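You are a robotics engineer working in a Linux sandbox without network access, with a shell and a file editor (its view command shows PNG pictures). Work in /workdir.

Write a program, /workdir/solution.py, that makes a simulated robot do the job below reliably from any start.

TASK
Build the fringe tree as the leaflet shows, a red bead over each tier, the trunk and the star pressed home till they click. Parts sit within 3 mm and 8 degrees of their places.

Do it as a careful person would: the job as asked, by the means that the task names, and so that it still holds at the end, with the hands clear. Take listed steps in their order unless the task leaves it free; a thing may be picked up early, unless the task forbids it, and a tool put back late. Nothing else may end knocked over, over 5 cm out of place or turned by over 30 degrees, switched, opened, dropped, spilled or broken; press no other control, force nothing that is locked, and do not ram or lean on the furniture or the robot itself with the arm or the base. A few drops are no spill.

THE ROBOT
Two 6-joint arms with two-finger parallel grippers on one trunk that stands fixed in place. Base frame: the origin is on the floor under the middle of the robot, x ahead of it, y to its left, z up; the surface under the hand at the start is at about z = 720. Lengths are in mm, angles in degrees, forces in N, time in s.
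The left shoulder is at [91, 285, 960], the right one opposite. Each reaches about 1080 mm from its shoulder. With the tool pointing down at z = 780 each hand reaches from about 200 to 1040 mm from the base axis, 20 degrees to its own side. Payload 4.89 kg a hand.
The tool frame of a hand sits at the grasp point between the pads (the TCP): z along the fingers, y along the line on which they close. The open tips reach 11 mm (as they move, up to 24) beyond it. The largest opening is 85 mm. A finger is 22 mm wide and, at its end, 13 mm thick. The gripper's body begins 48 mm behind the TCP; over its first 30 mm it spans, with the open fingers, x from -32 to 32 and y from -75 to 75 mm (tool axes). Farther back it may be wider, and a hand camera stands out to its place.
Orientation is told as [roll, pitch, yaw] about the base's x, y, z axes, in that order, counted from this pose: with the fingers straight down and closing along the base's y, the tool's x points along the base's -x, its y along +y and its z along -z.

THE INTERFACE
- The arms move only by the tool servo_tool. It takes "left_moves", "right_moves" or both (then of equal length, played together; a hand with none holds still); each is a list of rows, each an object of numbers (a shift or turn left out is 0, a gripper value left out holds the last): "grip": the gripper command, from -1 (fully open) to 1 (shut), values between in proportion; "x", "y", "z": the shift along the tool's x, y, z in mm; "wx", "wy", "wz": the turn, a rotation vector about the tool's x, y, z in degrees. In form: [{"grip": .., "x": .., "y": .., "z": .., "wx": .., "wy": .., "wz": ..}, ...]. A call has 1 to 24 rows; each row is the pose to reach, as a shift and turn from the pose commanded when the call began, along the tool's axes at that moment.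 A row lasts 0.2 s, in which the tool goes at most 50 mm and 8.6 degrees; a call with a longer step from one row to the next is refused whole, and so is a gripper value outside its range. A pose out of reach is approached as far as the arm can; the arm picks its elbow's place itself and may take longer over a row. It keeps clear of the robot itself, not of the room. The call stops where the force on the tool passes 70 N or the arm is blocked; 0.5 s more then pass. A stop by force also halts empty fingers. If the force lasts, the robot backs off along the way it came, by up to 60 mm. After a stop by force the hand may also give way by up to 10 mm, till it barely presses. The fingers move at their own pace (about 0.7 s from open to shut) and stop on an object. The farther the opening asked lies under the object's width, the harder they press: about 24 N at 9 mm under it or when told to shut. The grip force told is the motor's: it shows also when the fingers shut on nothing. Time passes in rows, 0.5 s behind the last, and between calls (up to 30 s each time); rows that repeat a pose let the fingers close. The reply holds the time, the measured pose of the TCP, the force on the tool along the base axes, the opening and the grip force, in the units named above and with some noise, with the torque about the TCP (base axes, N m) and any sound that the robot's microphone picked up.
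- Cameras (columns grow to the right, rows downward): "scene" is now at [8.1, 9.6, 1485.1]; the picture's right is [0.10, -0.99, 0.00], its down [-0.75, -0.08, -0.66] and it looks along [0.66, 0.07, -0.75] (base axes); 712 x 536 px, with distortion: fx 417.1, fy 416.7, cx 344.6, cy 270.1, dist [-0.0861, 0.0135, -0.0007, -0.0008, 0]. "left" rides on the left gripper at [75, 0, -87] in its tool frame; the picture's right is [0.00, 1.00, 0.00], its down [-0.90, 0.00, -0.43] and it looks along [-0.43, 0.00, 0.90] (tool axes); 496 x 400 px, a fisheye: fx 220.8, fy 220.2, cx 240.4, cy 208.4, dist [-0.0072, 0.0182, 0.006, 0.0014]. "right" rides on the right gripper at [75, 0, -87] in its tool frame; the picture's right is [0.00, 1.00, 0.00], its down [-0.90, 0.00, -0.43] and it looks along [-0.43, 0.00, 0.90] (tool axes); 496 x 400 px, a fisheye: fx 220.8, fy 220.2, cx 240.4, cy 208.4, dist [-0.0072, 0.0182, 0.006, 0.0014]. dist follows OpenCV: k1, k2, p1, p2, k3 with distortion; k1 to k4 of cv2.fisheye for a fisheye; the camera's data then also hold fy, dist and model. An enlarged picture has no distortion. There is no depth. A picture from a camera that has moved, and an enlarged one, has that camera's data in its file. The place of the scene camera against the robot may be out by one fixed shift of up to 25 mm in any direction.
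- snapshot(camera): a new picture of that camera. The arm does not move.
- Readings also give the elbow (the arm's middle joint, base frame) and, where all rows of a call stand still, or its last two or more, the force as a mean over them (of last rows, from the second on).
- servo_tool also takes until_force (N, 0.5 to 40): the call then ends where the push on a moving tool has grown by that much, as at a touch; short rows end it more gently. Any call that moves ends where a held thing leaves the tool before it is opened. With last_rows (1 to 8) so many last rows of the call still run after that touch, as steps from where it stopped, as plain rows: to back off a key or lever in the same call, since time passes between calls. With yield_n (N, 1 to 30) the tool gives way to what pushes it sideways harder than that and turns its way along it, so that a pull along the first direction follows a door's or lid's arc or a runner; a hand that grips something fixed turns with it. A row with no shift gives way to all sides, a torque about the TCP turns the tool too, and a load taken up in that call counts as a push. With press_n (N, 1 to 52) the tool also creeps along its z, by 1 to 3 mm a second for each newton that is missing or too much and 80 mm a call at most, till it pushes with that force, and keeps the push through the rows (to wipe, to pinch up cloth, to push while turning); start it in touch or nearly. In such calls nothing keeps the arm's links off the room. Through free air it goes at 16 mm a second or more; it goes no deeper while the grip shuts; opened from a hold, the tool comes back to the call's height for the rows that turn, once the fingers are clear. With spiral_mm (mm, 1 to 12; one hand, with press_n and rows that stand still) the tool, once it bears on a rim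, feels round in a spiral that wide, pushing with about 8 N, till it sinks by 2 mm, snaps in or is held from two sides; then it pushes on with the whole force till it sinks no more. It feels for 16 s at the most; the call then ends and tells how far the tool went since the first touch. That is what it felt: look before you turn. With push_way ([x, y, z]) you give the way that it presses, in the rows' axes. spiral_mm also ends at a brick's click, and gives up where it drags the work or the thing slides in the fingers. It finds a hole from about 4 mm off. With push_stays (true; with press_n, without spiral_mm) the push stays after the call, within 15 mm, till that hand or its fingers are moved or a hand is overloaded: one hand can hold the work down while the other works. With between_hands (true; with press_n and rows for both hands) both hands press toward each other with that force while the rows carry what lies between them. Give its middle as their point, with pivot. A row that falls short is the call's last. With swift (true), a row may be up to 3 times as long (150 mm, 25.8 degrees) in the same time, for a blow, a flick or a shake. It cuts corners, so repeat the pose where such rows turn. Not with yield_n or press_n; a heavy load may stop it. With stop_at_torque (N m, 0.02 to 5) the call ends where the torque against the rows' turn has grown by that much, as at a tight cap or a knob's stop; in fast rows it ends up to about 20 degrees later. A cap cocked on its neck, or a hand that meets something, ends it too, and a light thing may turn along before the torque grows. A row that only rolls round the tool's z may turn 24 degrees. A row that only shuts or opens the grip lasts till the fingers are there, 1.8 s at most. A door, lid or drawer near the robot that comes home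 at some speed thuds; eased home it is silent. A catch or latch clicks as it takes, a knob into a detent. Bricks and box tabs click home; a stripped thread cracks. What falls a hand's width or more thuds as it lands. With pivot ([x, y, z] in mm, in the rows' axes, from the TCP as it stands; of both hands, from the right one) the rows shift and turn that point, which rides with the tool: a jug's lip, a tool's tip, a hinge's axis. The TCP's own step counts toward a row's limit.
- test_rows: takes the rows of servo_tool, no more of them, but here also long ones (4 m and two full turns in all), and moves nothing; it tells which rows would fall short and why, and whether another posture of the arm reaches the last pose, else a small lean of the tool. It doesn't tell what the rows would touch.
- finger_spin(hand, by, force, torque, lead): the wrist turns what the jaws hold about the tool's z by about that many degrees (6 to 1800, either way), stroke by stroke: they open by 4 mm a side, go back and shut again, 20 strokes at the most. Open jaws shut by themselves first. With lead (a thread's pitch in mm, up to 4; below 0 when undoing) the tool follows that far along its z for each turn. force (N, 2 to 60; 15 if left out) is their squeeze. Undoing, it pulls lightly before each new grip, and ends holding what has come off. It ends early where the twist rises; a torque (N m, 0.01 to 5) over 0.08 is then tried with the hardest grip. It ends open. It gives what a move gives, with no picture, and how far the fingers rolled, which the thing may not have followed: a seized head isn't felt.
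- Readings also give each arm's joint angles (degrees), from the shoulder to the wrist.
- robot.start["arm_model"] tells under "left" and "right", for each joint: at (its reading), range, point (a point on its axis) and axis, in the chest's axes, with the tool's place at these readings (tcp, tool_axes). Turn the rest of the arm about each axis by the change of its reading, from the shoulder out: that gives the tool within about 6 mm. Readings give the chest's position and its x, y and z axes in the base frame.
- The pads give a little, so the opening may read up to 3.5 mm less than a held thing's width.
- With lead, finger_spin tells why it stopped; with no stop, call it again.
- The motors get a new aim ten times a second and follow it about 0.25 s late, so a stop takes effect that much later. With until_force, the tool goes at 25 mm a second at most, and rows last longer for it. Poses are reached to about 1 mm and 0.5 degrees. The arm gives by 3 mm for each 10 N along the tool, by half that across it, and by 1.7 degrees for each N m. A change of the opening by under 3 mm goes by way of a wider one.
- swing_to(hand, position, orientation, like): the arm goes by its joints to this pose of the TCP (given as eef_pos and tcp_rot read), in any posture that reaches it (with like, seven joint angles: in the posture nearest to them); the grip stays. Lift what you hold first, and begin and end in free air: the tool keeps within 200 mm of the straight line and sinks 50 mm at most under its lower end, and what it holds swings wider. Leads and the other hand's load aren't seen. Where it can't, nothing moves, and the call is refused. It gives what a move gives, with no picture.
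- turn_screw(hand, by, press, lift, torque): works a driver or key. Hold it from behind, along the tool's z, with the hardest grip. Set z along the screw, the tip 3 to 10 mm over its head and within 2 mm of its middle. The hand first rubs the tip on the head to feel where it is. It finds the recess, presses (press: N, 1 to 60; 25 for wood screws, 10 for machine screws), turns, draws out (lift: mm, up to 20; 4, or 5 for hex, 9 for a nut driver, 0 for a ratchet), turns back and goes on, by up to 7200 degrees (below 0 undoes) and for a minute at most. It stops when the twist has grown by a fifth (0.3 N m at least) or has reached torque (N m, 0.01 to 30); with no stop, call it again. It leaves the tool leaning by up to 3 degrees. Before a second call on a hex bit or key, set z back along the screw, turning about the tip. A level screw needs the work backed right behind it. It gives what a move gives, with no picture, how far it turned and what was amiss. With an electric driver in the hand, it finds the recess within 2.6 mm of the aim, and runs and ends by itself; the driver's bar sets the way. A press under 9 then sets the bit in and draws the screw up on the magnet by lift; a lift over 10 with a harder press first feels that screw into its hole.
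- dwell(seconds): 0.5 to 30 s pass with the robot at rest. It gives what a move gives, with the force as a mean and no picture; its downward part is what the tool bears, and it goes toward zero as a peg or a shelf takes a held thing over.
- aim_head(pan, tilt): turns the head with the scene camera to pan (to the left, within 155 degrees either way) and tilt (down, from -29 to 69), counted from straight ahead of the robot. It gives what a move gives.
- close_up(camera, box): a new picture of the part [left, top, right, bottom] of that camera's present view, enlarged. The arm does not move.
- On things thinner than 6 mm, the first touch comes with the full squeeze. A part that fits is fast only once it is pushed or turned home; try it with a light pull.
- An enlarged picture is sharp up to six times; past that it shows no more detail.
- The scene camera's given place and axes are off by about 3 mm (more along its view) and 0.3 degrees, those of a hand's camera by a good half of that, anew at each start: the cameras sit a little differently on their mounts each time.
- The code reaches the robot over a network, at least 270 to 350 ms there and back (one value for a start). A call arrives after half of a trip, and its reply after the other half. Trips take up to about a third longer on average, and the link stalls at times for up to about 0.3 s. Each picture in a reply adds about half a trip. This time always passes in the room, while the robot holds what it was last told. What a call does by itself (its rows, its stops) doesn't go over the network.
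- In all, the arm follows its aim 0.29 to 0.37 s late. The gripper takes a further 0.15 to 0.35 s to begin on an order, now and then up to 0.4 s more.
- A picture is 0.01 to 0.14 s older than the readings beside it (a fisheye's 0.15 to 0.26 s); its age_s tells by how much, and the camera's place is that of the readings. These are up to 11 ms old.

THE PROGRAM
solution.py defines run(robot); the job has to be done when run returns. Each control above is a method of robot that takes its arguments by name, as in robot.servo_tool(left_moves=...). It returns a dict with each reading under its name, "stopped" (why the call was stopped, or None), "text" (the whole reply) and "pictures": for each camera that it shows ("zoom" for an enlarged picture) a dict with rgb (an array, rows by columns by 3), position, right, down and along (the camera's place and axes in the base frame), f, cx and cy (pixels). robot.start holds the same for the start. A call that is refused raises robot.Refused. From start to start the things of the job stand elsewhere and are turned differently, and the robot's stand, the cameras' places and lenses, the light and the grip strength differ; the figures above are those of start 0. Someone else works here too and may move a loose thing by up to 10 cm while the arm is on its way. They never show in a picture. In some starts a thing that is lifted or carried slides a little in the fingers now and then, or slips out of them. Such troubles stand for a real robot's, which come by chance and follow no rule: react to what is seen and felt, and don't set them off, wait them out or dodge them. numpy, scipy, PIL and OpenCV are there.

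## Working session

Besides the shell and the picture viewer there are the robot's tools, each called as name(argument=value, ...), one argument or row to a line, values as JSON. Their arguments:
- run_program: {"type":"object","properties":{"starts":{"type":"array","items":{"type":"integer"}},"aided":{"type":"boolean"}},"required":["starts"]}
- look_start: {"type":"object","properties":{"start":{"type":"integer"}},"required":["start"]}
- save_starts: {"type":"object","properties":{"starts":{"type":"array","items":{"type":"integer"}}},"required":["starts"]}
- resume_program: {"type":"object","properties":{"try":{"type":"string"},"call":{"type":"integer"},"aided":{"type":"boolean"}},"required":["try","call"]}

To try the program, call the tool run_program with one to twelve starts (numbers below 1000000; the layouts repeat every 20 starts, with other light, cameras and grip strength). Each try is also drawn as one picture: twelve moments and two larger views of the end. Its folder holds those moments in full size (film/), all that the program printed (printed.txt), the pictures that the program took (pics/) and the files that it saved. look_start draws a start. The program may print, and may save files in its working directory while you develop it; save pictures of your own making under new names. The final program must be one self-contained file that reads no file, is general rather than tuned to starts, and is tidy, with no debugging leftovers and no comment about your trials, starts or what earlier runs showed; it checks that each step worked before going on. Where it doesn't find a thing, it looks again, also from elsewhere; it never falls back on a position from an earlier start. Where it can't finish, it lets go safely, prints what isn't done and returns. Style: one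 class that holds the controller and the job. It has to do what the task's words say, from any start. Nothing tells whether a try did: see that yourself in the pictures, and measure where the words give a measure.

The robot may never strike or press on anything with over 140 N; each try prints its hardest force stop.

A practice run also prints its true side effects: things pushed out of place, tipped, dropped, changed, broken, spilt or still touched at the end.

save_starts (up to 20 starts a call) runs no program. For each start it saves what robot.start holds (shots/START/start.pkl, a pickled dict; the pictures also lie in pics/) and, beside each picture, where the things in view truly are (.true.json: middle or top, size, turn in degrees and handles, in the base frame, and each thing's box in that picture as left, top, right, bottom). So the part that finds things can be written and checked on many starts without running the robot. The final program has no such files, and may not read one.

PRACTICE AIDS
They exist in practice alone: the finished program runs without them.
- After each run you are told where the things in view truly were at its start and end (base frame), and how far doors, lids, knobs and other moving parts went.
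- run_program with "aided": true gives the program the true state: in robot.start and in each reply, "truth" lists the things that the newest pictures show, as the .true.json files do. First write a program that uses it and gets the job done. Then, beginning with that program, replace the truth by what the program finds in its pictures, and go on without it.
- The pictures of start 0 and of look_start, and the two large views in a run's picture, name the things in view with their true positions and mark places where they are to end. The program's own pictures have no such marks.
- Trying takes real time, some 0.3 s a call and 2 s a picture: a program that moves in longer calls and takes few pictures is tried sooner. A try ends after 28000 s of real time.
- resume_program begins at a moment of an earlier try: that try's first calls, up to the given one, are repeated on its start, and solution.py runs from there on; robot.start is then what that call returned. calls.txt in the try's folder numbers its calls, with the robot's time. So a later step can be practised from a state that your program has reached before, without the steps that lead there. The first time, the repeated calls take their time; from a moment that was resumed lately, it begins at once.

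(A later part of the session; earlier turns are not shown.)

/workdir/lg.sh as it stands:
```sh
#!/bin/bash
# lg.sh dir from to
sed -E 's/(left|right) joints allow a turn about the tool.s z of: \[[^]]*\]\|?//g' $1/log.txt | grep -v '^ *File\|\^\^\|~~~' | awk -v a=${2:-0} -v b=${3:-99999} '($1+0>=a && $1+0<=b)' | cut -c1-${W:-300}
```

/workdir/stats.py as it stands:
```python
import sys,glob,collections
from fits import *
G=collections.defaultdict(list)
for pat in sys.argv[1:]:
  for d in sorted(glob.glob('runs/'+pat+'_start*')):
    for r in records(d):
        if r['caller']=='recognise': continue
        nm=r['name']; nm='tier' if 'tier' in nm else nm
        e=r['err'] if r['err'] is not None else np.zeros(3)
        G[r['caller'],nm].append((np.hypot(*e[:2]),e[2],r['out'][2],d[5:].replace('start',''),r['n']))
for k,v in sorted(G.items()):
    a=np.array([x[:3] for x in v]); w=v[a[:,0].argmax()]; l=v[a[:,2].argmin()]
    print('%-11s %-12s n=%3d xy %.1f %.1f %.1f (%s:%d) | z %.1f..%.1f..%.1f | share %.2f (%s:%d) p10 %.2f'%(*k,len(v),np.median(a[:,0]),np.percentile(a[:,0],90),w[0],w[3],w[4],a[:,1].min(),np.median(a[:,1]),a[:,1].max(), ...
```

run_program(
  starts=[3,16,19,8,12,5],
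  aided=true,
)

```text
start 3: the program ran to its end; ended at 734 s after 354 calls; force stops 0; side effects: none; picture: runs/015_start3/film.png
truly, at the start (base frame, mm): tree stand middle [666.0, -56.0, 743.0], turned -85.0 degrees; largest fringe tier middle [710.0, -232.0, 744.0], turned -92.0 degrees; spacer bead middle [534.0, 291.0, 727.0], turned -116.0 degrees; large fringe tier middle [763.0, 179.0, 742.0], turned 67.0 degrees; spacer bead middle [588.0, 225.0, 727.0], turned 60.0 degrees; medium fringe tier middle [497.0, -151.0, 740.0], turned -164.0 degrees; spacer bead middle [625.0, 371.0, 727.0], turned 70.0 degrees; small fringe tier middle [829.0, -88.0, 738.0], turned 143.0 degrees; spacer bead middle [757.0, 67.0, 727.0], turned 80.0 degrees; smallest fringe tier middle [482.0, -382.0, 736.0], turned 106.0 degrees; spacer bead middle [450.0, -53.0, 727.0], turned 125.0 degrees; tree trunk middle [791.0, -383.0, 832.0], turned -104.0 degrees; wooden star middle [714.0, -364.0, 779.0], turned -104.0 degrees; trunk holder middle [752.0, -373.0, 740.0], turned -104.0 degrees; blue cord arch middle [715.0, 471.0, 770.0], turned 0.0 degrees; tree leaflet middle [979.0, 210.0, 853.0], turned -90.0 degrees
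truly, at the end (base frame, mm): tree stand middle [665.0, -54.0, 743.0], turned -85.0 degrees; largest fringe tier middle [666.0, -54.0, 794.0], turned -85.0 degrees; spacer bead middle [665.0, -54.0, 826.0], turned -102.0 degrees; large fringe tier middle [666.0, -54.0, 823.0], turned 62.0 degrees; spacer bead middle [665.0, -54.0, 853.0], turned 59.0 degrees; medium fringe tier middle [665.0, -54.0, 852.0], turned -169.0 degrees; spacer bead middle [665.0, -55.0, 880.0], turned -2.0 degrees; small fringe tier middle [829.0, -88.0, 738.0], turned 143.0 degrees; spacer bead middle [716.0, 110.0, 727.0], turned 139.0 degrees; smallest fringe tier middle [482.0, -382.0, 736.0], turned 106.0 degrees; spacer bead middle [540.0, 42.0, 727.0], turned 122.0 degrees; tree trunk middle [665.0, -54.0, 848.0], turned -80.0 degrees; wooden star middle [705.0, -345.0, 783.0], turned -61.0 degrees; orange cord arch middle [715.0, 559.0, 798.0], turned 0.0 degrees; green cord arch middle [715.0, 515.0, 784.0], turned 0.0 degrees; blue cord arch middle [715.0, 471.0, 770.0], turned 0.0 degrees
DROP
DROP
DROP
DROP
DROP
the fallen bead is not where it was
the fallen bead is not where it was
DROP
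no arm can get at the small tier
no arm can get at the small tier
no arm can get at the small tier
no arm can get at the small tier
no arm can get at the small tier
no arm can get at the small tier
no arm can get at the small tier
not mounted: small tier, bead, smallest tier, bead, star

start 16: the program ran to its end; ended at 129 s after 74 calls; force stops 0; side effects: none; picture: runs/015_start16/film.png
truly, at the start (base frame, mm): tree stand middle [534.0, 22.0, 743.0], turned 10.0 degrees; largest fringe tier middle [782.0, -67.0, 744.0], turned 34.0 degrees; spacer bead middle [356.0, -94.0, 727.0], turned -65.0 degrees; large fringe tier middle [360.0, 397.0, 742.0], turned 171.0 degrees; spacer bead middle [651.0, 84.0, 727.0], turned 86.0 degrees; medium fringe tier middle [329.0, 23.0, 740.0], turned -68.0 degrees; spacer bead middle [606.0, 433.0, 727.0], turned -106.0 degrees; small fringe tier middle [560.0, 286.0, 738.0], turned 58.0 degrees; spacer bead middle [320.0, 246.0, 727.0], turned 48.0 degrees; smallest fringe tier middle [373.0, -255.0, 736.0], turned 120.0 degrees; spacer bead middle [368.0, 184.0, 727.0], turned -66.0 degrees; tree trunk middle [688.0, -276.0, 832.0], turned -117.0 degrees; wooden star middle [616.0, -240.0, 779.0], turned -117.0 degrees; trunk holder middle [652.0, -258.0, 740.0], turned -117.0 degrees; tree leaflet middle [825.0, 347.0, 853.0], turned -88.0 degrees; blue cord arch middle [565.0, 571.0, 770.0], turned 0.0 degrees
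truly, at the end (base frame, mm): tree stand middle [534.0, 22.0, 743.0], turned 10.0 degrees; largest fringe tier middle [782.0, -67.0, 744.0], turned 34.0 degrees; spacer bead middle [356.0, -94.0, 727.0], turned -65.0 degrees; large fringe tier middle [360.0, 397.0, 742.0], turned 171.0 degrees; spacer bead middle [651.0, 84.0, 727.0], turned 86.0 degrees; medium fringe tier middle [329.0, 23.0, 740.0], turned -68.0 degrees; spacer bead middle [606.0, 433.0, 727.0], turned -106.0 degrees; small fringe tier middle [560.0, 286.0, 738.0], turned 58.0 degrees; spacer bead middle [320.0, 246.0, 727.0], turned 48.0 degrees; smallest fringe tier middle [373.0, -255.0, 736.0], turned 120.0 degrees; spacer bead middle [368.0, 184.0, 727.0], turned -66.0 degrees; tree trunk middle [626.0, -51.0, 728.0], turned -178.0 degrees; wooden star middle [616.0, -240.0, 779.0], turned -117.0 degrees; orange cord arch middle [565.0, 659.0, 798.0], turned 0.0 degrees; green cord arch middle [565.0, 615.0, 784.0], turned 0.0 degrees; blue cord arch middle [565.0, 571.0, 770.0], turned 0.0 degrees
DROP
no arm can get at the fallen trunk
no arm can get at the fallen trunk
no arm can get at the fallen trunk
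no arm can get at the fallen trunk
no arm can get at the fallen trunk
no arm can get at the fallen trunk
not mounted: trunk, largest tier, bead, large tier, bead, medium tier, bead, small tier, bead, smallest tier, bead, star

start 19: the program ran to its end; ended at 121 s after 74 calls; force stops 0; side effects: none; picture: runs/015_start19/film.png
truly, at the start (base frame, mm): tree stand middle [381.0, 103.0, 743.0], turned -110.0 degrees; largest fringe tier middle [723.0, -108.0, 744.0], turned -142.0 degrees; spacer bead middle [491.0, 10.0, 727.0], turned 88.0 degrees; large fringe tier middle [597.0, 170.0, 742.0], turned 135.0 degrees; spacer bead middle [390.0, 267.0, 727.0], turned -54.0 degrees; medium fringe tier middle [458.0, -107.0, 740.0], turned 125.0 degrees; spacer bead middle [655.0, 352.0, 727.0], turned -68.0 degrees; small fringe tier middle [302.0, 307.0, 738.0], turned -45.0 degrees; spacer bead middle [482.0, 219.0, 727.0], turned 176.0 degrees; smallest fringe tier middle [438.0, -333.0, 736.0], turned 171.0 degrees; spacer bead middle [477.0, 380.0, 727.0], turned -99.0 degrees; tree trunk middle [615.0, -276.0, 832.0], turned -59.0 degrees; wooden star middle [546.0, -317.0, 779.0], turned -59.0 degrees; tree leaflet middle [829.0, 260.0, 853.0], turned -90.0 degrees; blue cord arch middle [565.0, 521.0, 770.0], turned 0.0 degrees; trunk holder middle [580.0, -297.0, 740.0], turned -59.0 degrees
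truly, at the end (base frame, mm): tree stand middle [381.0, 103.0, 743.0], turned -110.0 degrees; largest fringe tier middle [723.0, -108.0, 744.0], turned -142.0 degrees; spacer bead middle [491.0, 10.0, 727.0], turned 88.0 degrees; large fringe tier middle [597.0, 170.0, 742.0], turned 135.0 degrees; spacer bead middle [390.0, 267.0, 727.0], turned -54.0 degrees; medium fringe tier middle [458.0, -107.0, 740.0], turned 125.0 degrees; spacer bead middle [655.0, 352.0, 727.0], turned -68.0 degrees; small fringe tier middle [302.0, 307.0, 738.0], turned -45.0 degrees; spacer bead middle [482.0, 219.0, 727.0], turned 176.0 degrees; smallest fringe tier middle [438.0, -333.0, 736.0], turned 171.0 degrees; spacer bead middle [477.0, 380.0, 727.0], turned -99.0 degrees; tree trunk middle [527.0, -120.0, 728.0], turned -160.0 degrees; wooden star middle [546.0, -317.0, 779.0], turned -59.0 degrees; orange cord arch middle [565.0, 609.0, 798.0], turned 0.0 degrees; green cord arch middle [565.0, 565.0, 784.0], turned 0.0 degrees; blue cord arch middle [565.0, 521.0, 770.0], turned 0.0 degrees
DROP
no arm can get at the fallen trunk
no arm can get at the fallen trunk
no arm can get at the fallen trunk
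no arm can get at the fallen trunk
no arm can get at the fallen trunk
no arm can get at the fallen trunk
not mounted: trunk, largest tier, bead, large tier, bead, medium tier, bead, small tier, bead, smallest tier, bead, star

start 8: the program ran to its end; ended at 704 s after 338 calls; force stops 0; side effects: none; picture: runs/015_start8/film.png
truly, at the start (base frame, mm): tree stand middle [597.0, 72.0, 743.0], turned -83.0 degrees; largest fringe tier middle [863.0, -69.0, 744.0], turned -99.0 degrees; spacer bead middle [596.0, -169.0, 727.0], turned 12.0 degrees; large fringe tier middle [610.0, 234.0, 742.0], turned -12.0 degrees; spacer bead middle [709.0, 199.0, 727.0], turned 17.0 degrees; medium fringe tier middle [583.0, -84.0, 740.0], turned 2.0 degrees; spacer bead middle [476.0, 71.0, 727.0], turned -129.0 degrees; small fringe tier middle [712.0, 398.0, 738.0], turned -71.0 degrees; spacer bead middle [495.0, 19.0, 727.0], turned 133.0 degrees; smallest fringe tier middle [799.0, -373.0, 736.0], turned 33.0 degrees; spacer bead middle [444.0, 254.0, 727.0], turned 90.0 degrees; tree trunk middle [680.0, -262.0, 832.0], turned -108.0 degrees; wooden star middle [604.0, -238.0, 779.0], turned -108.0 degrees; trunk holder middle [642.0, -250.0, 740.0], turned -108.0 degrees; tree leaflet middle [916.0, 256.0, 853.0], turned -86.0 degrees; blue cord arch middle [665.0, 571.0, 770.0], turned 0.0 degrees
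truly, at the end (base frame, mm): tree stand middle [596.0, 73.0, 743.0], turned -83.0 degrees; largest fringe tier middle [597.0, 73.0, 794.0], turned -99.0 degrees; spacer bead middle [597.0, 72.0, 853.0], turned 62.0 degrees; large fringe tier middle [596.0, 73.0, 823.0], turned -30.0 degrees; spacer bead middle [709.0, 199.0, 727.0], turned 17.0 degrees; medium fringe tier middle [596.0, 73.0, 852.0], turned 2.0 degrees; spacer bead middle [476.0, 71.0, 727.0], turned -129.0 degrees; small fringe tier middle [712.0, 398.0, 738.0], turned -71.0 degrees; spacer bead middle [495.0, 19.0, 727.0], turned 133.0 degrees; smallest fringe tier middle [799.0, -373.0, 736.0], turned 33.0 degrees; spacer bead middle [596.0, 73.0, 826.0], turned 3.0 degrees; tree trunk middle [596.0, 73.0, 848.0], turned -95.0 degrees; wooden star middle [603.0, -238.0, 779.0], turned -108.0 degrees; orange cord arch middle [665.0, 659.0, 798.0], turned 0.0 degrees; green cord arch middle [665.0, 615.0, 784.0], turned 0.0 degrees; blue cord arch middle [665.0, 571.0, 770.0], turned 0.0 degrees
DROP
the fallen trunk is not where it was
the fingers missed the fallen trunk
the bead is not where it was
DROP
DROP
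the fallen bead is not where it was
the fallen bead is not where it was
the fallen bead is not where it was
the fallen bead is not where it was
the fallen bead is not where it was
the fallen bead is not where it was
the fallen bead is not where it was
the fallen bead is not where it was
the fallen bead is not where it was
not mounted: bead, small tier, bead, smallest tier, bead, star

start 12: the program ran to its end; ended at 125 s after 77 calls; force stops 0; side effects: none; picture: runs/015_start12/film.png
truly, at the start (base frame, mm): tree stand middle [598.0, 110.0, 743.0], turned 6.0 degrees; largest fringe tier middle [581.0, -105.0, 744.0], turned -90.0 degrees; spacer bead middle [732.0, 150.0, 727.0], turned -40.0 degrees; large fringe tier middle [376.0, 375.0, 742.0], turned -33.0 degrees; spacer bead middle [457.0, 129.0, 727.0], turned -43.0 degrees; medium fringe tier middle [303.0, -125.0, 740.0], turned -116.0 degrees; spacer bead middle [449.0, -56.0, 727.0], turned -98.0 degrees; small fringe tier middle [631.0, 353.0, 738.0], turned -118.0 degrees; spacer bead middle [520.0, 337.0, 727.0], turned 67.0 degrees; smallest fringe tier middle [891.0, -133.0, 736.0], turned -45.0 degrees; spacer bead middle [478.0, 180.0, 727.0], turned -99.0 degrees; tree trunk middle [631.0, -243.0, 832.0], turned -81.0 degrees; wooden star middle [552.0, -255.0, 779.0], turned -81.0 degrees; tree leaflet middle [867.0, 348.0, 853.0], turned -89.0 degrees; trunk holder middle [592.0, -249.0, 740.0], turned -81.0 degrees; blue cord arch middle [615.0, 621.0, 770.0], turned 0.0 degrees
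truly, at the end (base frame, mm): tree stand middle [598.0, 110.0, 743.0], turned 6.0 degrees; largest fringe tier middle [581.0, -105.0, 744.0], turned -90.0 degrees; spacer bead middle [732.0, 150.0, 727.0], turned -40.0 degrees; large fringe tier middle [376.0, 375.0, 742.0], turned -33.0 degrees; spacer bead middle [457.0, 129.0, 727.0], turned -43.0 degrees; medium fringe tier middle [303.0, -125.0, 740.0], turned -116.0 degrees; spacer bead middle [449.0, -56.0, 727.0], turned -98.0 degrees; small fringe tier middle [631.0, 353.0, 738.0], turned -118.0 degrees; spacer bead middle [520.0, 337.0, 727.0], turned 67.0 degrees; smallest fringe tier middle [891.0, -133.0, 736.0], turned -45.0 degrees; spacer bead middle [478.0, 180.0, 727.0], turned -99.0 degrees; tree trunk middle [781.0, 73.0, 728.0], turned 56.0 degrees; wooden star middle [552.0, -255.0, 779.0], turned -81.0 degrees; orange cord arch middle [615.0, 709.0, 798.0], turned 0.0 degrees; green cord arch middle [615.0, 665.0, 784.0], turned 0.0 degrees; blue cord arch middle [615.0, 621.0, 770.0], turned 0.0 degrees
DROP
no arm can get at the fallen trunk
no arm can get at the fallen trunk
no arm can get at the fallen trunk
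no arm can get at the fallen trunk
no arm can get at the fallen trunk
no arm can get at the fallen trunk
not mounted: trunk, largest tier, bead, large tier, bead, medium tier, bead, small tier, bead, smallest tier, bead, star

start 5: the program ran to its end; ended at 191 s after 85 calls; force stops 0; side effects: none; picture: runs/015_start5/film.png
truly, at the start (base frame, mm): tree stand middle [563.0, -60.0, 743.0], turned -175.0 degrees; largest fringe tier middle [753.0, -125.0, 744.0], turned 133.0 degrees; spacer bead middle [510.0, 407.0, 727.0], turned 156.0 degrees; large fringe tier middle [690.0, 165.0, 742.0], turned 113.0 degrees; spacer bead middle [582.0, 218.0, 727.0], turned -93.0 degrees; medium fringe tier middle [498.0, -342.0, 740.0], turned 92.0 degrees; spacer bead middle [585.0, 72.0, 727.0], turned -108.0 degrees; small fringe tier middle [742.0, 336.0, 738.0], turned -108.0 degrees; spacer bead middle [671.0, 35.0, 727.0], turned -34.0 degrees; smallest fringe tier middle [626.0, -426.0, 736.0], turned -125.0 degrees; spacer bead middle [593.0, 370.0, 727.0], turned 93.0 degrees; tree trunk middle [709.0, -276.0, 832.0], turned -64.0 degrees; wooden star middle [637.0, -311.0, 779.0], turned -64.0 degrees; trunk holder middle [673.0, -293.0, 740.0], turned -64.0 degrees; tree leaflet middle [929.0, 260.0, 853.0], turned -90.0 degrees
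truly, at the end (base frame, mm): tree stand middle [563.0, -60.0, 743.0], turned -175.0 degrees; largest fringe tier middle [753.0, -125.0, 744.0], turned 133.0 degrees; spacer bead middle [510.0, 407.0, 727.0], turned 156.0 degrees; large fringe tier middle [690.0, 165.0, 742.0], turned 113.0 degrees; spacer bead middle [582.0, 218.0, 727.0], turned -93.0 degrees; medium fringe tier middle [498.0, -342.0, 740.0], turned 92.0 degrees; spacer bead middle [585.0, 72.0, 727.0], turned -108.0 degrees; small fringe tier middle [742.0, 336.0, 738.0], turned -108.0 degrees; spacer bead middle [671.0, 35.0, 727.0], turned -34.0 degrees; smallest fringe tier middle [626.0, -426.0, 736.0], turned -125.0 degrees; spacer bead middle [593.0, 370.0, 727.0], turned 93.0 degrees; tree trunk middle [654.0, -169.0, 763.0], turned -38.0 degrees; wooden star middle [638.0, -311.0, 779.0], turned -65.0 degrees; orange cord arch middle [665.0, 609.0, 798.0], turned 0.0 degrees; green cord arch middle [665.0, 565.0, 784.0], turned 0.0 degrees; blue cord arch middle [665.0, 521.0, 770.0], turned 0.0 degrees
the fallen trunk is not where it was
DROP
no arm can get at the fallen trunk
no arm can get at the fallen trunk
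no arm can get at the fallen trunk
no arm can get at the fallen trunk
no arm can get at the fallen trunk
not mounted: trunk, largest tier, bead, large tier, bead, medium tier, bead, small tier, bead, smallest tier, bead, star
```

```bash
cd /workdir && W=190 ./lg.sh runs/015_start5 0 70 | grep -v "servo\|sight_stand\|calibrate" | head -64
```

```text
   0    0.0  prepare
   3   10.6      aim_head {'pan': 0, 'tilt': 49} 
   3   10.6   survey
   5   10.6    REC stand scene [503.0, -63.0] -> stand 0.3s 0.93 #1 stand ERR [-12.4, -6.5, -0.1] tilt 0/0
   6   10.6    REC tier scene [597.0, -420.0] -> smallest tier 0.9s 0.92 #2 smallest tier ERR [-13.5, -5.6, 0.5] tilt 0/0; 0.49 #3 small tier 
   7   10.6    REC tier scene [662.0, 153.0] -> large tier 0.8s 0.94 #9 large tier ERR [-13.3, -8.4, -0.0] tilt 0/0; 0.90 #8 medium tier 
   8   10.6    REC tier scene [473.0, -338.0] -> medium tier 0.7s 0.93 #12 medium tier ERR [-12.2, -5.2, -0.0] tilt 0/0; 0.78 #11 small tier 
   9   10.6    REC tier scene [710.0, 321.0] -> small tier 0.4s 0.99 #14 small tier ERR [-13.0, -10.2, -0.0] tilt 0/0; 0.50 #15 largest tier 
  10   10.6    REC tier scene [726.0, -120.0] -> largest tier 0.3s 0.88 #16 largest tier ERR [-14.2, -7.4, -0.0] tilt 0/0
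  11   10.6    REC bead scene [652.0, 27.0] -> bead 0.1s 0.88 #17 bead ERR [-14.2, -7.5, 0.5] tilt 0/0
  12   10.6    REC bead scene [569.0, 65.0] -> bead 0.1s 0.87 #18 bead ERR [-12.6, -8.1, 0.5] tilt 0/0
  13   10.6    REC bead scene [577.0, 358.0] -> bead 0.1s 0.91 #19 bead ERR [-12.6, -9.7, 0.5] tilt 0/0
  14   10.6    REC bead scene [494.0, 393.0] -> bead 0.1s 0.91 #20 bead ERR [-11.4, -10.2, 0.5] tilt 0/0
  15   10.6    REC bead scene [565.0, 209.0] -> bead 0.1s 0.96 #21 bead ERR [-12.9, -8.9, 0.5] tilt 0/0
  16   10.6    REC star scene [659.0, -332.0] -> star 0.5s 0.91 #25 star ERR [-13.8, -5.4, 0.5] tilt 0/0
  17   10.6    REC trunk scene [213.0, -39.0] -> None 7.7s 0.60 #30 fallen trunk ERR [-490.2, 298.2, -103.7] tilt 91/0; 0.03 #27 trunk 
  18   10.6    REC trunk scene [723.0, -292.0] -> trunk 0.2s 0.97 #33 trunk ERR [-14.1, -5.8, -0.0] tilt 0/0
  18   10.6   things smallest(612, -431) large(676, 156) medium(485, -347) small(728, 325) largest(738, -132) bead(656, 27) bead(572, 63) bead(580, 360) bead(498, 396) bead(569, 209) star(62
  27   48.4   mount {'scene': [0.0, 0.0, 0.0, 0.0, 0.0, 0.0], 'right': [0.0, 0.0, 0.0, 0.0, 0.0, 0.0], 'left': [1.76, -0.59, -4.32, -0.13, 0.13, -0.02]} stand [563.04, -59.43, 766.14]
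  36   71.8   mount {'scene': [0.0, 0.0, 0.0, 0.0, 0.0, 0.0], 'right': [0.92, -1.52, -1.21, -0.32, 0.06, 0.01], 'left': [1.76, -0.59, -4.32, -0.13, 0.13, -0.02]} stand [563.79, -59.16, 766.9
  38   78.0  mount {'scene': [3.35, 8.55, 14.1, 0.0, 0.0, 0.0], 'right': [0.92, -1.52, -1.21, -0.32, 0.06, 0.01], 'left': [1.76, -0.59, -4.32, -0.13, 0.13, -0.02]} stand [563.79, -59.16, 766
  38   78.0  mount trunk
  39   78.0   FIT 44 find_tree trunk [563.8, -59.1, 742.9] moved [0.0, 0.1, -0.0] turn [-0.0, 0.0, 0.0] share 1.00 ERR [-145.2, 216.9, 16.9] tilt 0/0
  39   78.0   survey
  41   78.0    REC tier scene [611.0, -419.0] -> smallest tier 0.9s 0.95 #45 smallest tier ERR [0.5, -4.7, 1.4] tilt 0/0; 0.52 #49 small tier 
  42   78.0    REC tier scene [677.0, 164.0] -> large tier 0.8s 0.96 #52 large tier ERR [2.1, 2.9, 0.9] tilt 0/0; 0.80 #51 medium tier 
  43   78.0    REC tier scene [485.0, -336.0] -> medium tier 0.7s 0.96 #55 medium tier ERR [-0.3, -2.9, 0.9] tilt 0/0; 0.71 #54 small tier 
  44   78.0    REC tier scene [726.0, 338.0] -> small tier 0.4s 0.99 #57 small tier ERR [3.3, 4.3, 0.9] tilt 0/0; 0.50 #58 largest tier 
  45   78.0    REC tier scene [734.0, -133.0] -> largest tier 0.3s 0.94 #59 largest tier ERR [2.3, -1.1, 0.9] tilt 0/0
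  46   78.0    REC bead scene [582.0, 75.0] -> bead 0.1s 0.98 #60 bead ERR [0.6, 1.6, 1.4] tilt 0/0
  47   78.0    REC bead scene [667.0, 36.0] -> bead 0.1s 0.88 #61 bead ERR [0.4, 1.5, 1.4] tilt 0/0
  48   78.0    REC bead scene [590.0, 373.0] -> bead 0.1s 0.92 #62 bead ERR [0.7, 5.1, 1.4] tilt 0/0
  49   78.0    REC bead scene [578.0, 221.0] -> bead 0.1s 0.98 #63 bead ERR [0.3, 3.3, 1.4] tilt 0/0
  50   78.0    REC bead scene [506.0, 408.0] -> bead 0.1s 0.91 #64 bead ERR [0.5, 5.3, 1.4] tilt 0/0
  51   78.0    REC star scene [674.0, -329.0] -> star 0.5s 0.95 #67 star ERR [1.0, -2.8, 1.4] tilt 0/0
  52   78.0    REC trunk scene [222.0, -33.0] -> fallen trunk 8.2s 0.62 #73 fallen trunk ERR [-486.6, 182.3, -91.6] tilt 79/0; 0.03 #70 trunk 
  52   78.0   things smallest(626, -430) large(692, 167) medium(497, -344) small(745, 340) largest(755, -126) bead(585, 73) bead(671, 36) bead(593, 375) bead(582, 221) bead(510, 412) star(63
  52   78.0   pick trunk
  52   78.0    plan_pick
  52   78.0    -> fallen trunk [228.2, 10.0, 719.5] right az -93
  55  106.3    FIT 76 locate fallen trunk [228.9, -22.2, 718.0] moved [7.8, 2.6, 31.3] turn [-1.3, -10.4, 0.0] share 0.34 ERR [-483.0, 155.4, -74.7] tilt 68/0
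  55  106.3   !! mount trunk RuntimeError('the fallen trunk is not where it was')
  55  106.3  mount trunk
  58  115.0   FIT 77 find_tree trunk [563.8, -59.1, 742.9] moved [0.0, 0.1, -0.0] turn [-0.0, 0.0, 0.0] share 1.00 ERR [-145.2, 216.9, 16.9] tilt 0/0
  58  115.0   sits trunk
  58  115.0   -> False load None
  58  115.0   survey
  60  115.0    REC trunk scene [220.0, -27.0] -> None 7.9s 0.60 #83 fallen trunk ERR [-489.7, 308.6, -78.9] tilt 81/0; 0.01 #78 trunk 
  61  115.0    REC trunk scene [738.0, -288.0] -> trunk 0.2s 0.94 #84 trunk ERR [2.2, -2.5, 0.9] tilt 0/0
  61  115.0   things smallest(626, -430) large(692, 167) medium(497, -344) small(745, 340) largest(755, -126) bead(585, 73) bead(671, 36) bead(593, 375) bead(582, 221) bead(510, 412) star(63
  61  115.0   pick trunk
  61  115.0    plan_pick
  61  115.0    -> trunk [711.0, -278.7, 726.9] right az 120
  63  129.5    FIT 85 locate trunk [709.7, -276.4, 726.9] moved [2.7, -0.0, -0.0] turn [-0.1, 0.0, 0.0] share 0.78 ERR [0.6, -0.3, 0.9] tilt 0/0
  65  132.2    FIT 86 locate trunk [710.0, -276.2, 726.9] moved [0.0, -0.3, 0.0] turn [-0.0, 0.0, -0.0] share 0.95 ERR [0.9, -0.1, 0.9] tilt 0/0
  69  141.8   held [-61.9, 0.0, 66.7] tilt 0.1
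  70  146.1   !! mount trunk RuntimeError('DROP')
  70  146.1  mount trunk
```

```bash
cd /workdir && python stats.py 015; grep -h "REC" runs/015_start*/log.txt | grep -v None | awk '{print $4,$9,$10,$11,$12,$13,$14,$15}' | sed -E 's/ [0-9.]+s / /; s/#.*//' | awk '{k=$0; sub(/ [0-9.]+ *$/,"",k); v=$NF; n[k]++; s[k]=s[k]" "v} END{for(k in n) print k,n[k],s[k]}' | cut -c1-260; echo; grep -h "REC" runs/015_start*/log.txt | grep None | cut -c13-110 | sort -k9 -r | head -12
```

```text
find_tip    trunk        n= 11 xy 0.9 1.1 1.3 (015_3:234) | z 0.2..0.9..0.9 | share 0.91 (015_8:137) p10 0.96
find_tree   trunk        n= 74 xy 1.9 267.7 446.6 (015_19:43) | z 0.2..0.9..121.2 | share 0.62 (015_8:175) p10 0.68
inspect     bead         n=  4 xy 0.6 1.0 1.1 (015_3:202) | z 0.8..0.9..2.8 | share 0.87 (015_3:202) p10 0.87
inspect     fallen bead  n=  1 xy 0.6 0.6 0.6 (015_8:158) | z -0.1..-0.1..-0.1 | share 0.82 (015_8:158) p10 0.82
inspect     fallen trunk n=  1 xy 0.7 0.7 0.7 (015_8:132) | z 1.7..1.7..1.7 | share 0.99 (015_8:132) p10 0.99
inspect     tier         n=  6 xy 1.1 1.4 1.5 (015_3:120) | z 0.2..1.0..1.5 | share 0.66 (015_8:204) p10 0.67
inspect     trunk        n=  1 xy 0.5 0.5 0.5 (015_3:90) | z 1.4..1.4..1.4 | share 0.97 (015_3:90) p10 0.97
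locate      bead         n= 16 xy 0.5 0.9 88.6 (015_8:140) | z 0.7..1.3..1.4 | share 0.00 (015_8:140) p10 0.79
locate      fallen bead  n= 24 xy 3.4 4.6 101.8 (015_3:247) | z 0.1..3.2..3.9 | share 0.00 (015_3:247) p10 0.41
locate      fallen trunk n=  7 xy 15.7 227.4 507.3 (015_5:76) | z -74.7..-5.5..2.0 | share 0.17 (015_8:111) p10 0.27
locate      tier         n= 20 xy 0.7 1.3 1.5 (015_3:118) | z 0.2..0.8..0.9 | share 0.93 (015_3:170) p10 0.95
locate      trunk        n= 14 xy 0.9 1.1 1.3 (015_19:76) | z 0.2..0.9..1.0 | share 0.76 (015_3:87) p10 0.77
plant_trunk stand        n=  2 xy 0.8 1.2 1.2 (015_8:130) | z 0.2..0.5..0.9 | share 0.80 (015_3:88) p10 0.80
side_view   stand        n=  2 xy 0.8 1.3 1.4 (015_8:131) | z 0.2..0.5..0.9 | share 0.94 (015_3:89) p10 0.94
side_view   trunk        n= 24 xy 1.3 2.4 2.5 (015_8:142) | z 0.2..0.9..0.9 | share 0.45 (015_8:210) p10 0.45
sight_stand stand        n= 60 xy 2.5 13.1 20.5 (015_8:58) | z -17.9..-2.6..3.3 | share 0.98 (015_3:37) p10 0.99
sits        trunk        n= 24 xy 1.1 3.0 3.1 (015_3:326) | z 0.2..0.9..2.7 | share 0.00 (015_3:137) p10 0.00
trunk trunk 13  0.95 0.97 0.94 0.92 0.97 0.95 0.95 0.95 0.97 0.97 0.94 0.92 0.90
bead bead 49  1.00 1.00 0.92 0.92 0.98 0.92 0.96 0.93 0.93 1.00 0.90 0.88 0.90 0.92 0.94 1.00 0.97 0.98 0.93 0.97 1.00 0.95 0.96 0.96 0.93 0.94 1.00 0.92 0.96 0.98 0.96 0.92 0.98 0.88 0.87 0.91 0.91 0.96 0.98 0.88 0.92 0.98 0.91 0.96 0.85 0.90 0.98 0.94 0.88
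tier large tier 14  0.91 0.89 0.93 0.95 0.95 0.96 0.95 0.95 0.94 0.94 0.96 0.95 0.95 0.96
stand stand 6  0.91 0.88 0.95 0.90 0.93 0.65
tier largest tier 12  0.92 0.97 0.97 0.89 0.95 0.61 0.96 0.96 0.88 0.94 0.96 0.95
bead fallen bead 25  0.90 0.95 0.87 0.93 0.92 1.00 1.00 1.00 1.00 1.00 1.00 1.00 0.97 1.00 1.00 1.00 1.00 1.00 1.00 1.00 1.00 1.00 1.00 1.00 1.00
tier small tier 12  0.98 0.98 0.97 0.97 0.98 0.98 0.98 0.99 0.99 0.99 0.96 0.99
tier medium tier 13  0.92 0.94 0.93 0.97 0.95 0.97 0.97 0.97 0.97 0.93 0.96 0.59 0.99
trunk fallen trunk 8  0.89 0.75 0.92 0.62 0.63 0.95 0.98 0.97
star star 12  0.88 0.96 0.95 1.00 0.94 0.95 0.92 0.95 0.91 0.95 0.90 0.99
tier smallest tier 12  0.96 0.98 0.88 0.94 0.97 0.98 0.95 0.98 0.92 0.95 0.98 0.98

   REC trunk scene [220.0, -27.0] -> None 7.9s 0.60 #83 fallen trunk ERR [-489.7, 308.6, -78.9] ti
   REC trunk scene [213.0, -39.0] -> None 7.7s 0.60 #30 fallen trunk ERR [-490.2, 298.2, -103.7] t
   REC trunk scene [219.0, 231.0] -> None 8.4s 0.60 #102 fallen trunk ERR [-432.9, 345.9, -15.6] t
   REC trunk scene [222.0, -15.0] -> None 9.1s 0.59 #99 fallen trunk ERR [-431.6, 208.2, -21.1] ti
   REC trunk scene [222.0, -33.0] -> None 8.6s 0.59 #93 fallen trunk ERR [-428.1, 201.3, -33.6] ti
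   REC tier scene [364.0, 382.0] -> None 1.6s 0.54 #19 largest tier ERR [-213.2, 489.8, -1.1] tilt
   REC star scene [752.0, -366.0] -> None 1.2s 0.38 #163 star ERR [1.8, -0.9, -2.6] tilt 0/16; 0.2
   REC star scene [752.0, -366.0] -> None 1.2s 0.36 #93 star ERR [1.6, -1.2, -2.6] tilt 0/16; 0.25
   REC star scene [752.0, -369.0] -> None 1.2s 0.36 #76 star ERR [1.7, -1.2, -2.6] tilt 0/16; 0.26
   REC star scene [752.0, -366.0] -> None 2.8s 0.36 #370 star ERR [1.8, -0.9, -2.6] tilt 0/16; 0.2
   REC star scene [752.0, -366.0] -> None 2.7s 0.36 #357 star ERR [1.8, -0.9, -2.6] tilt 0/16; 0.2
   REC star scene [747.0, -365.0] -> None 1.3s 0.36 #209 star ERR [1.8, -0.9, -2.6] tilt 0/16; 0.2
```

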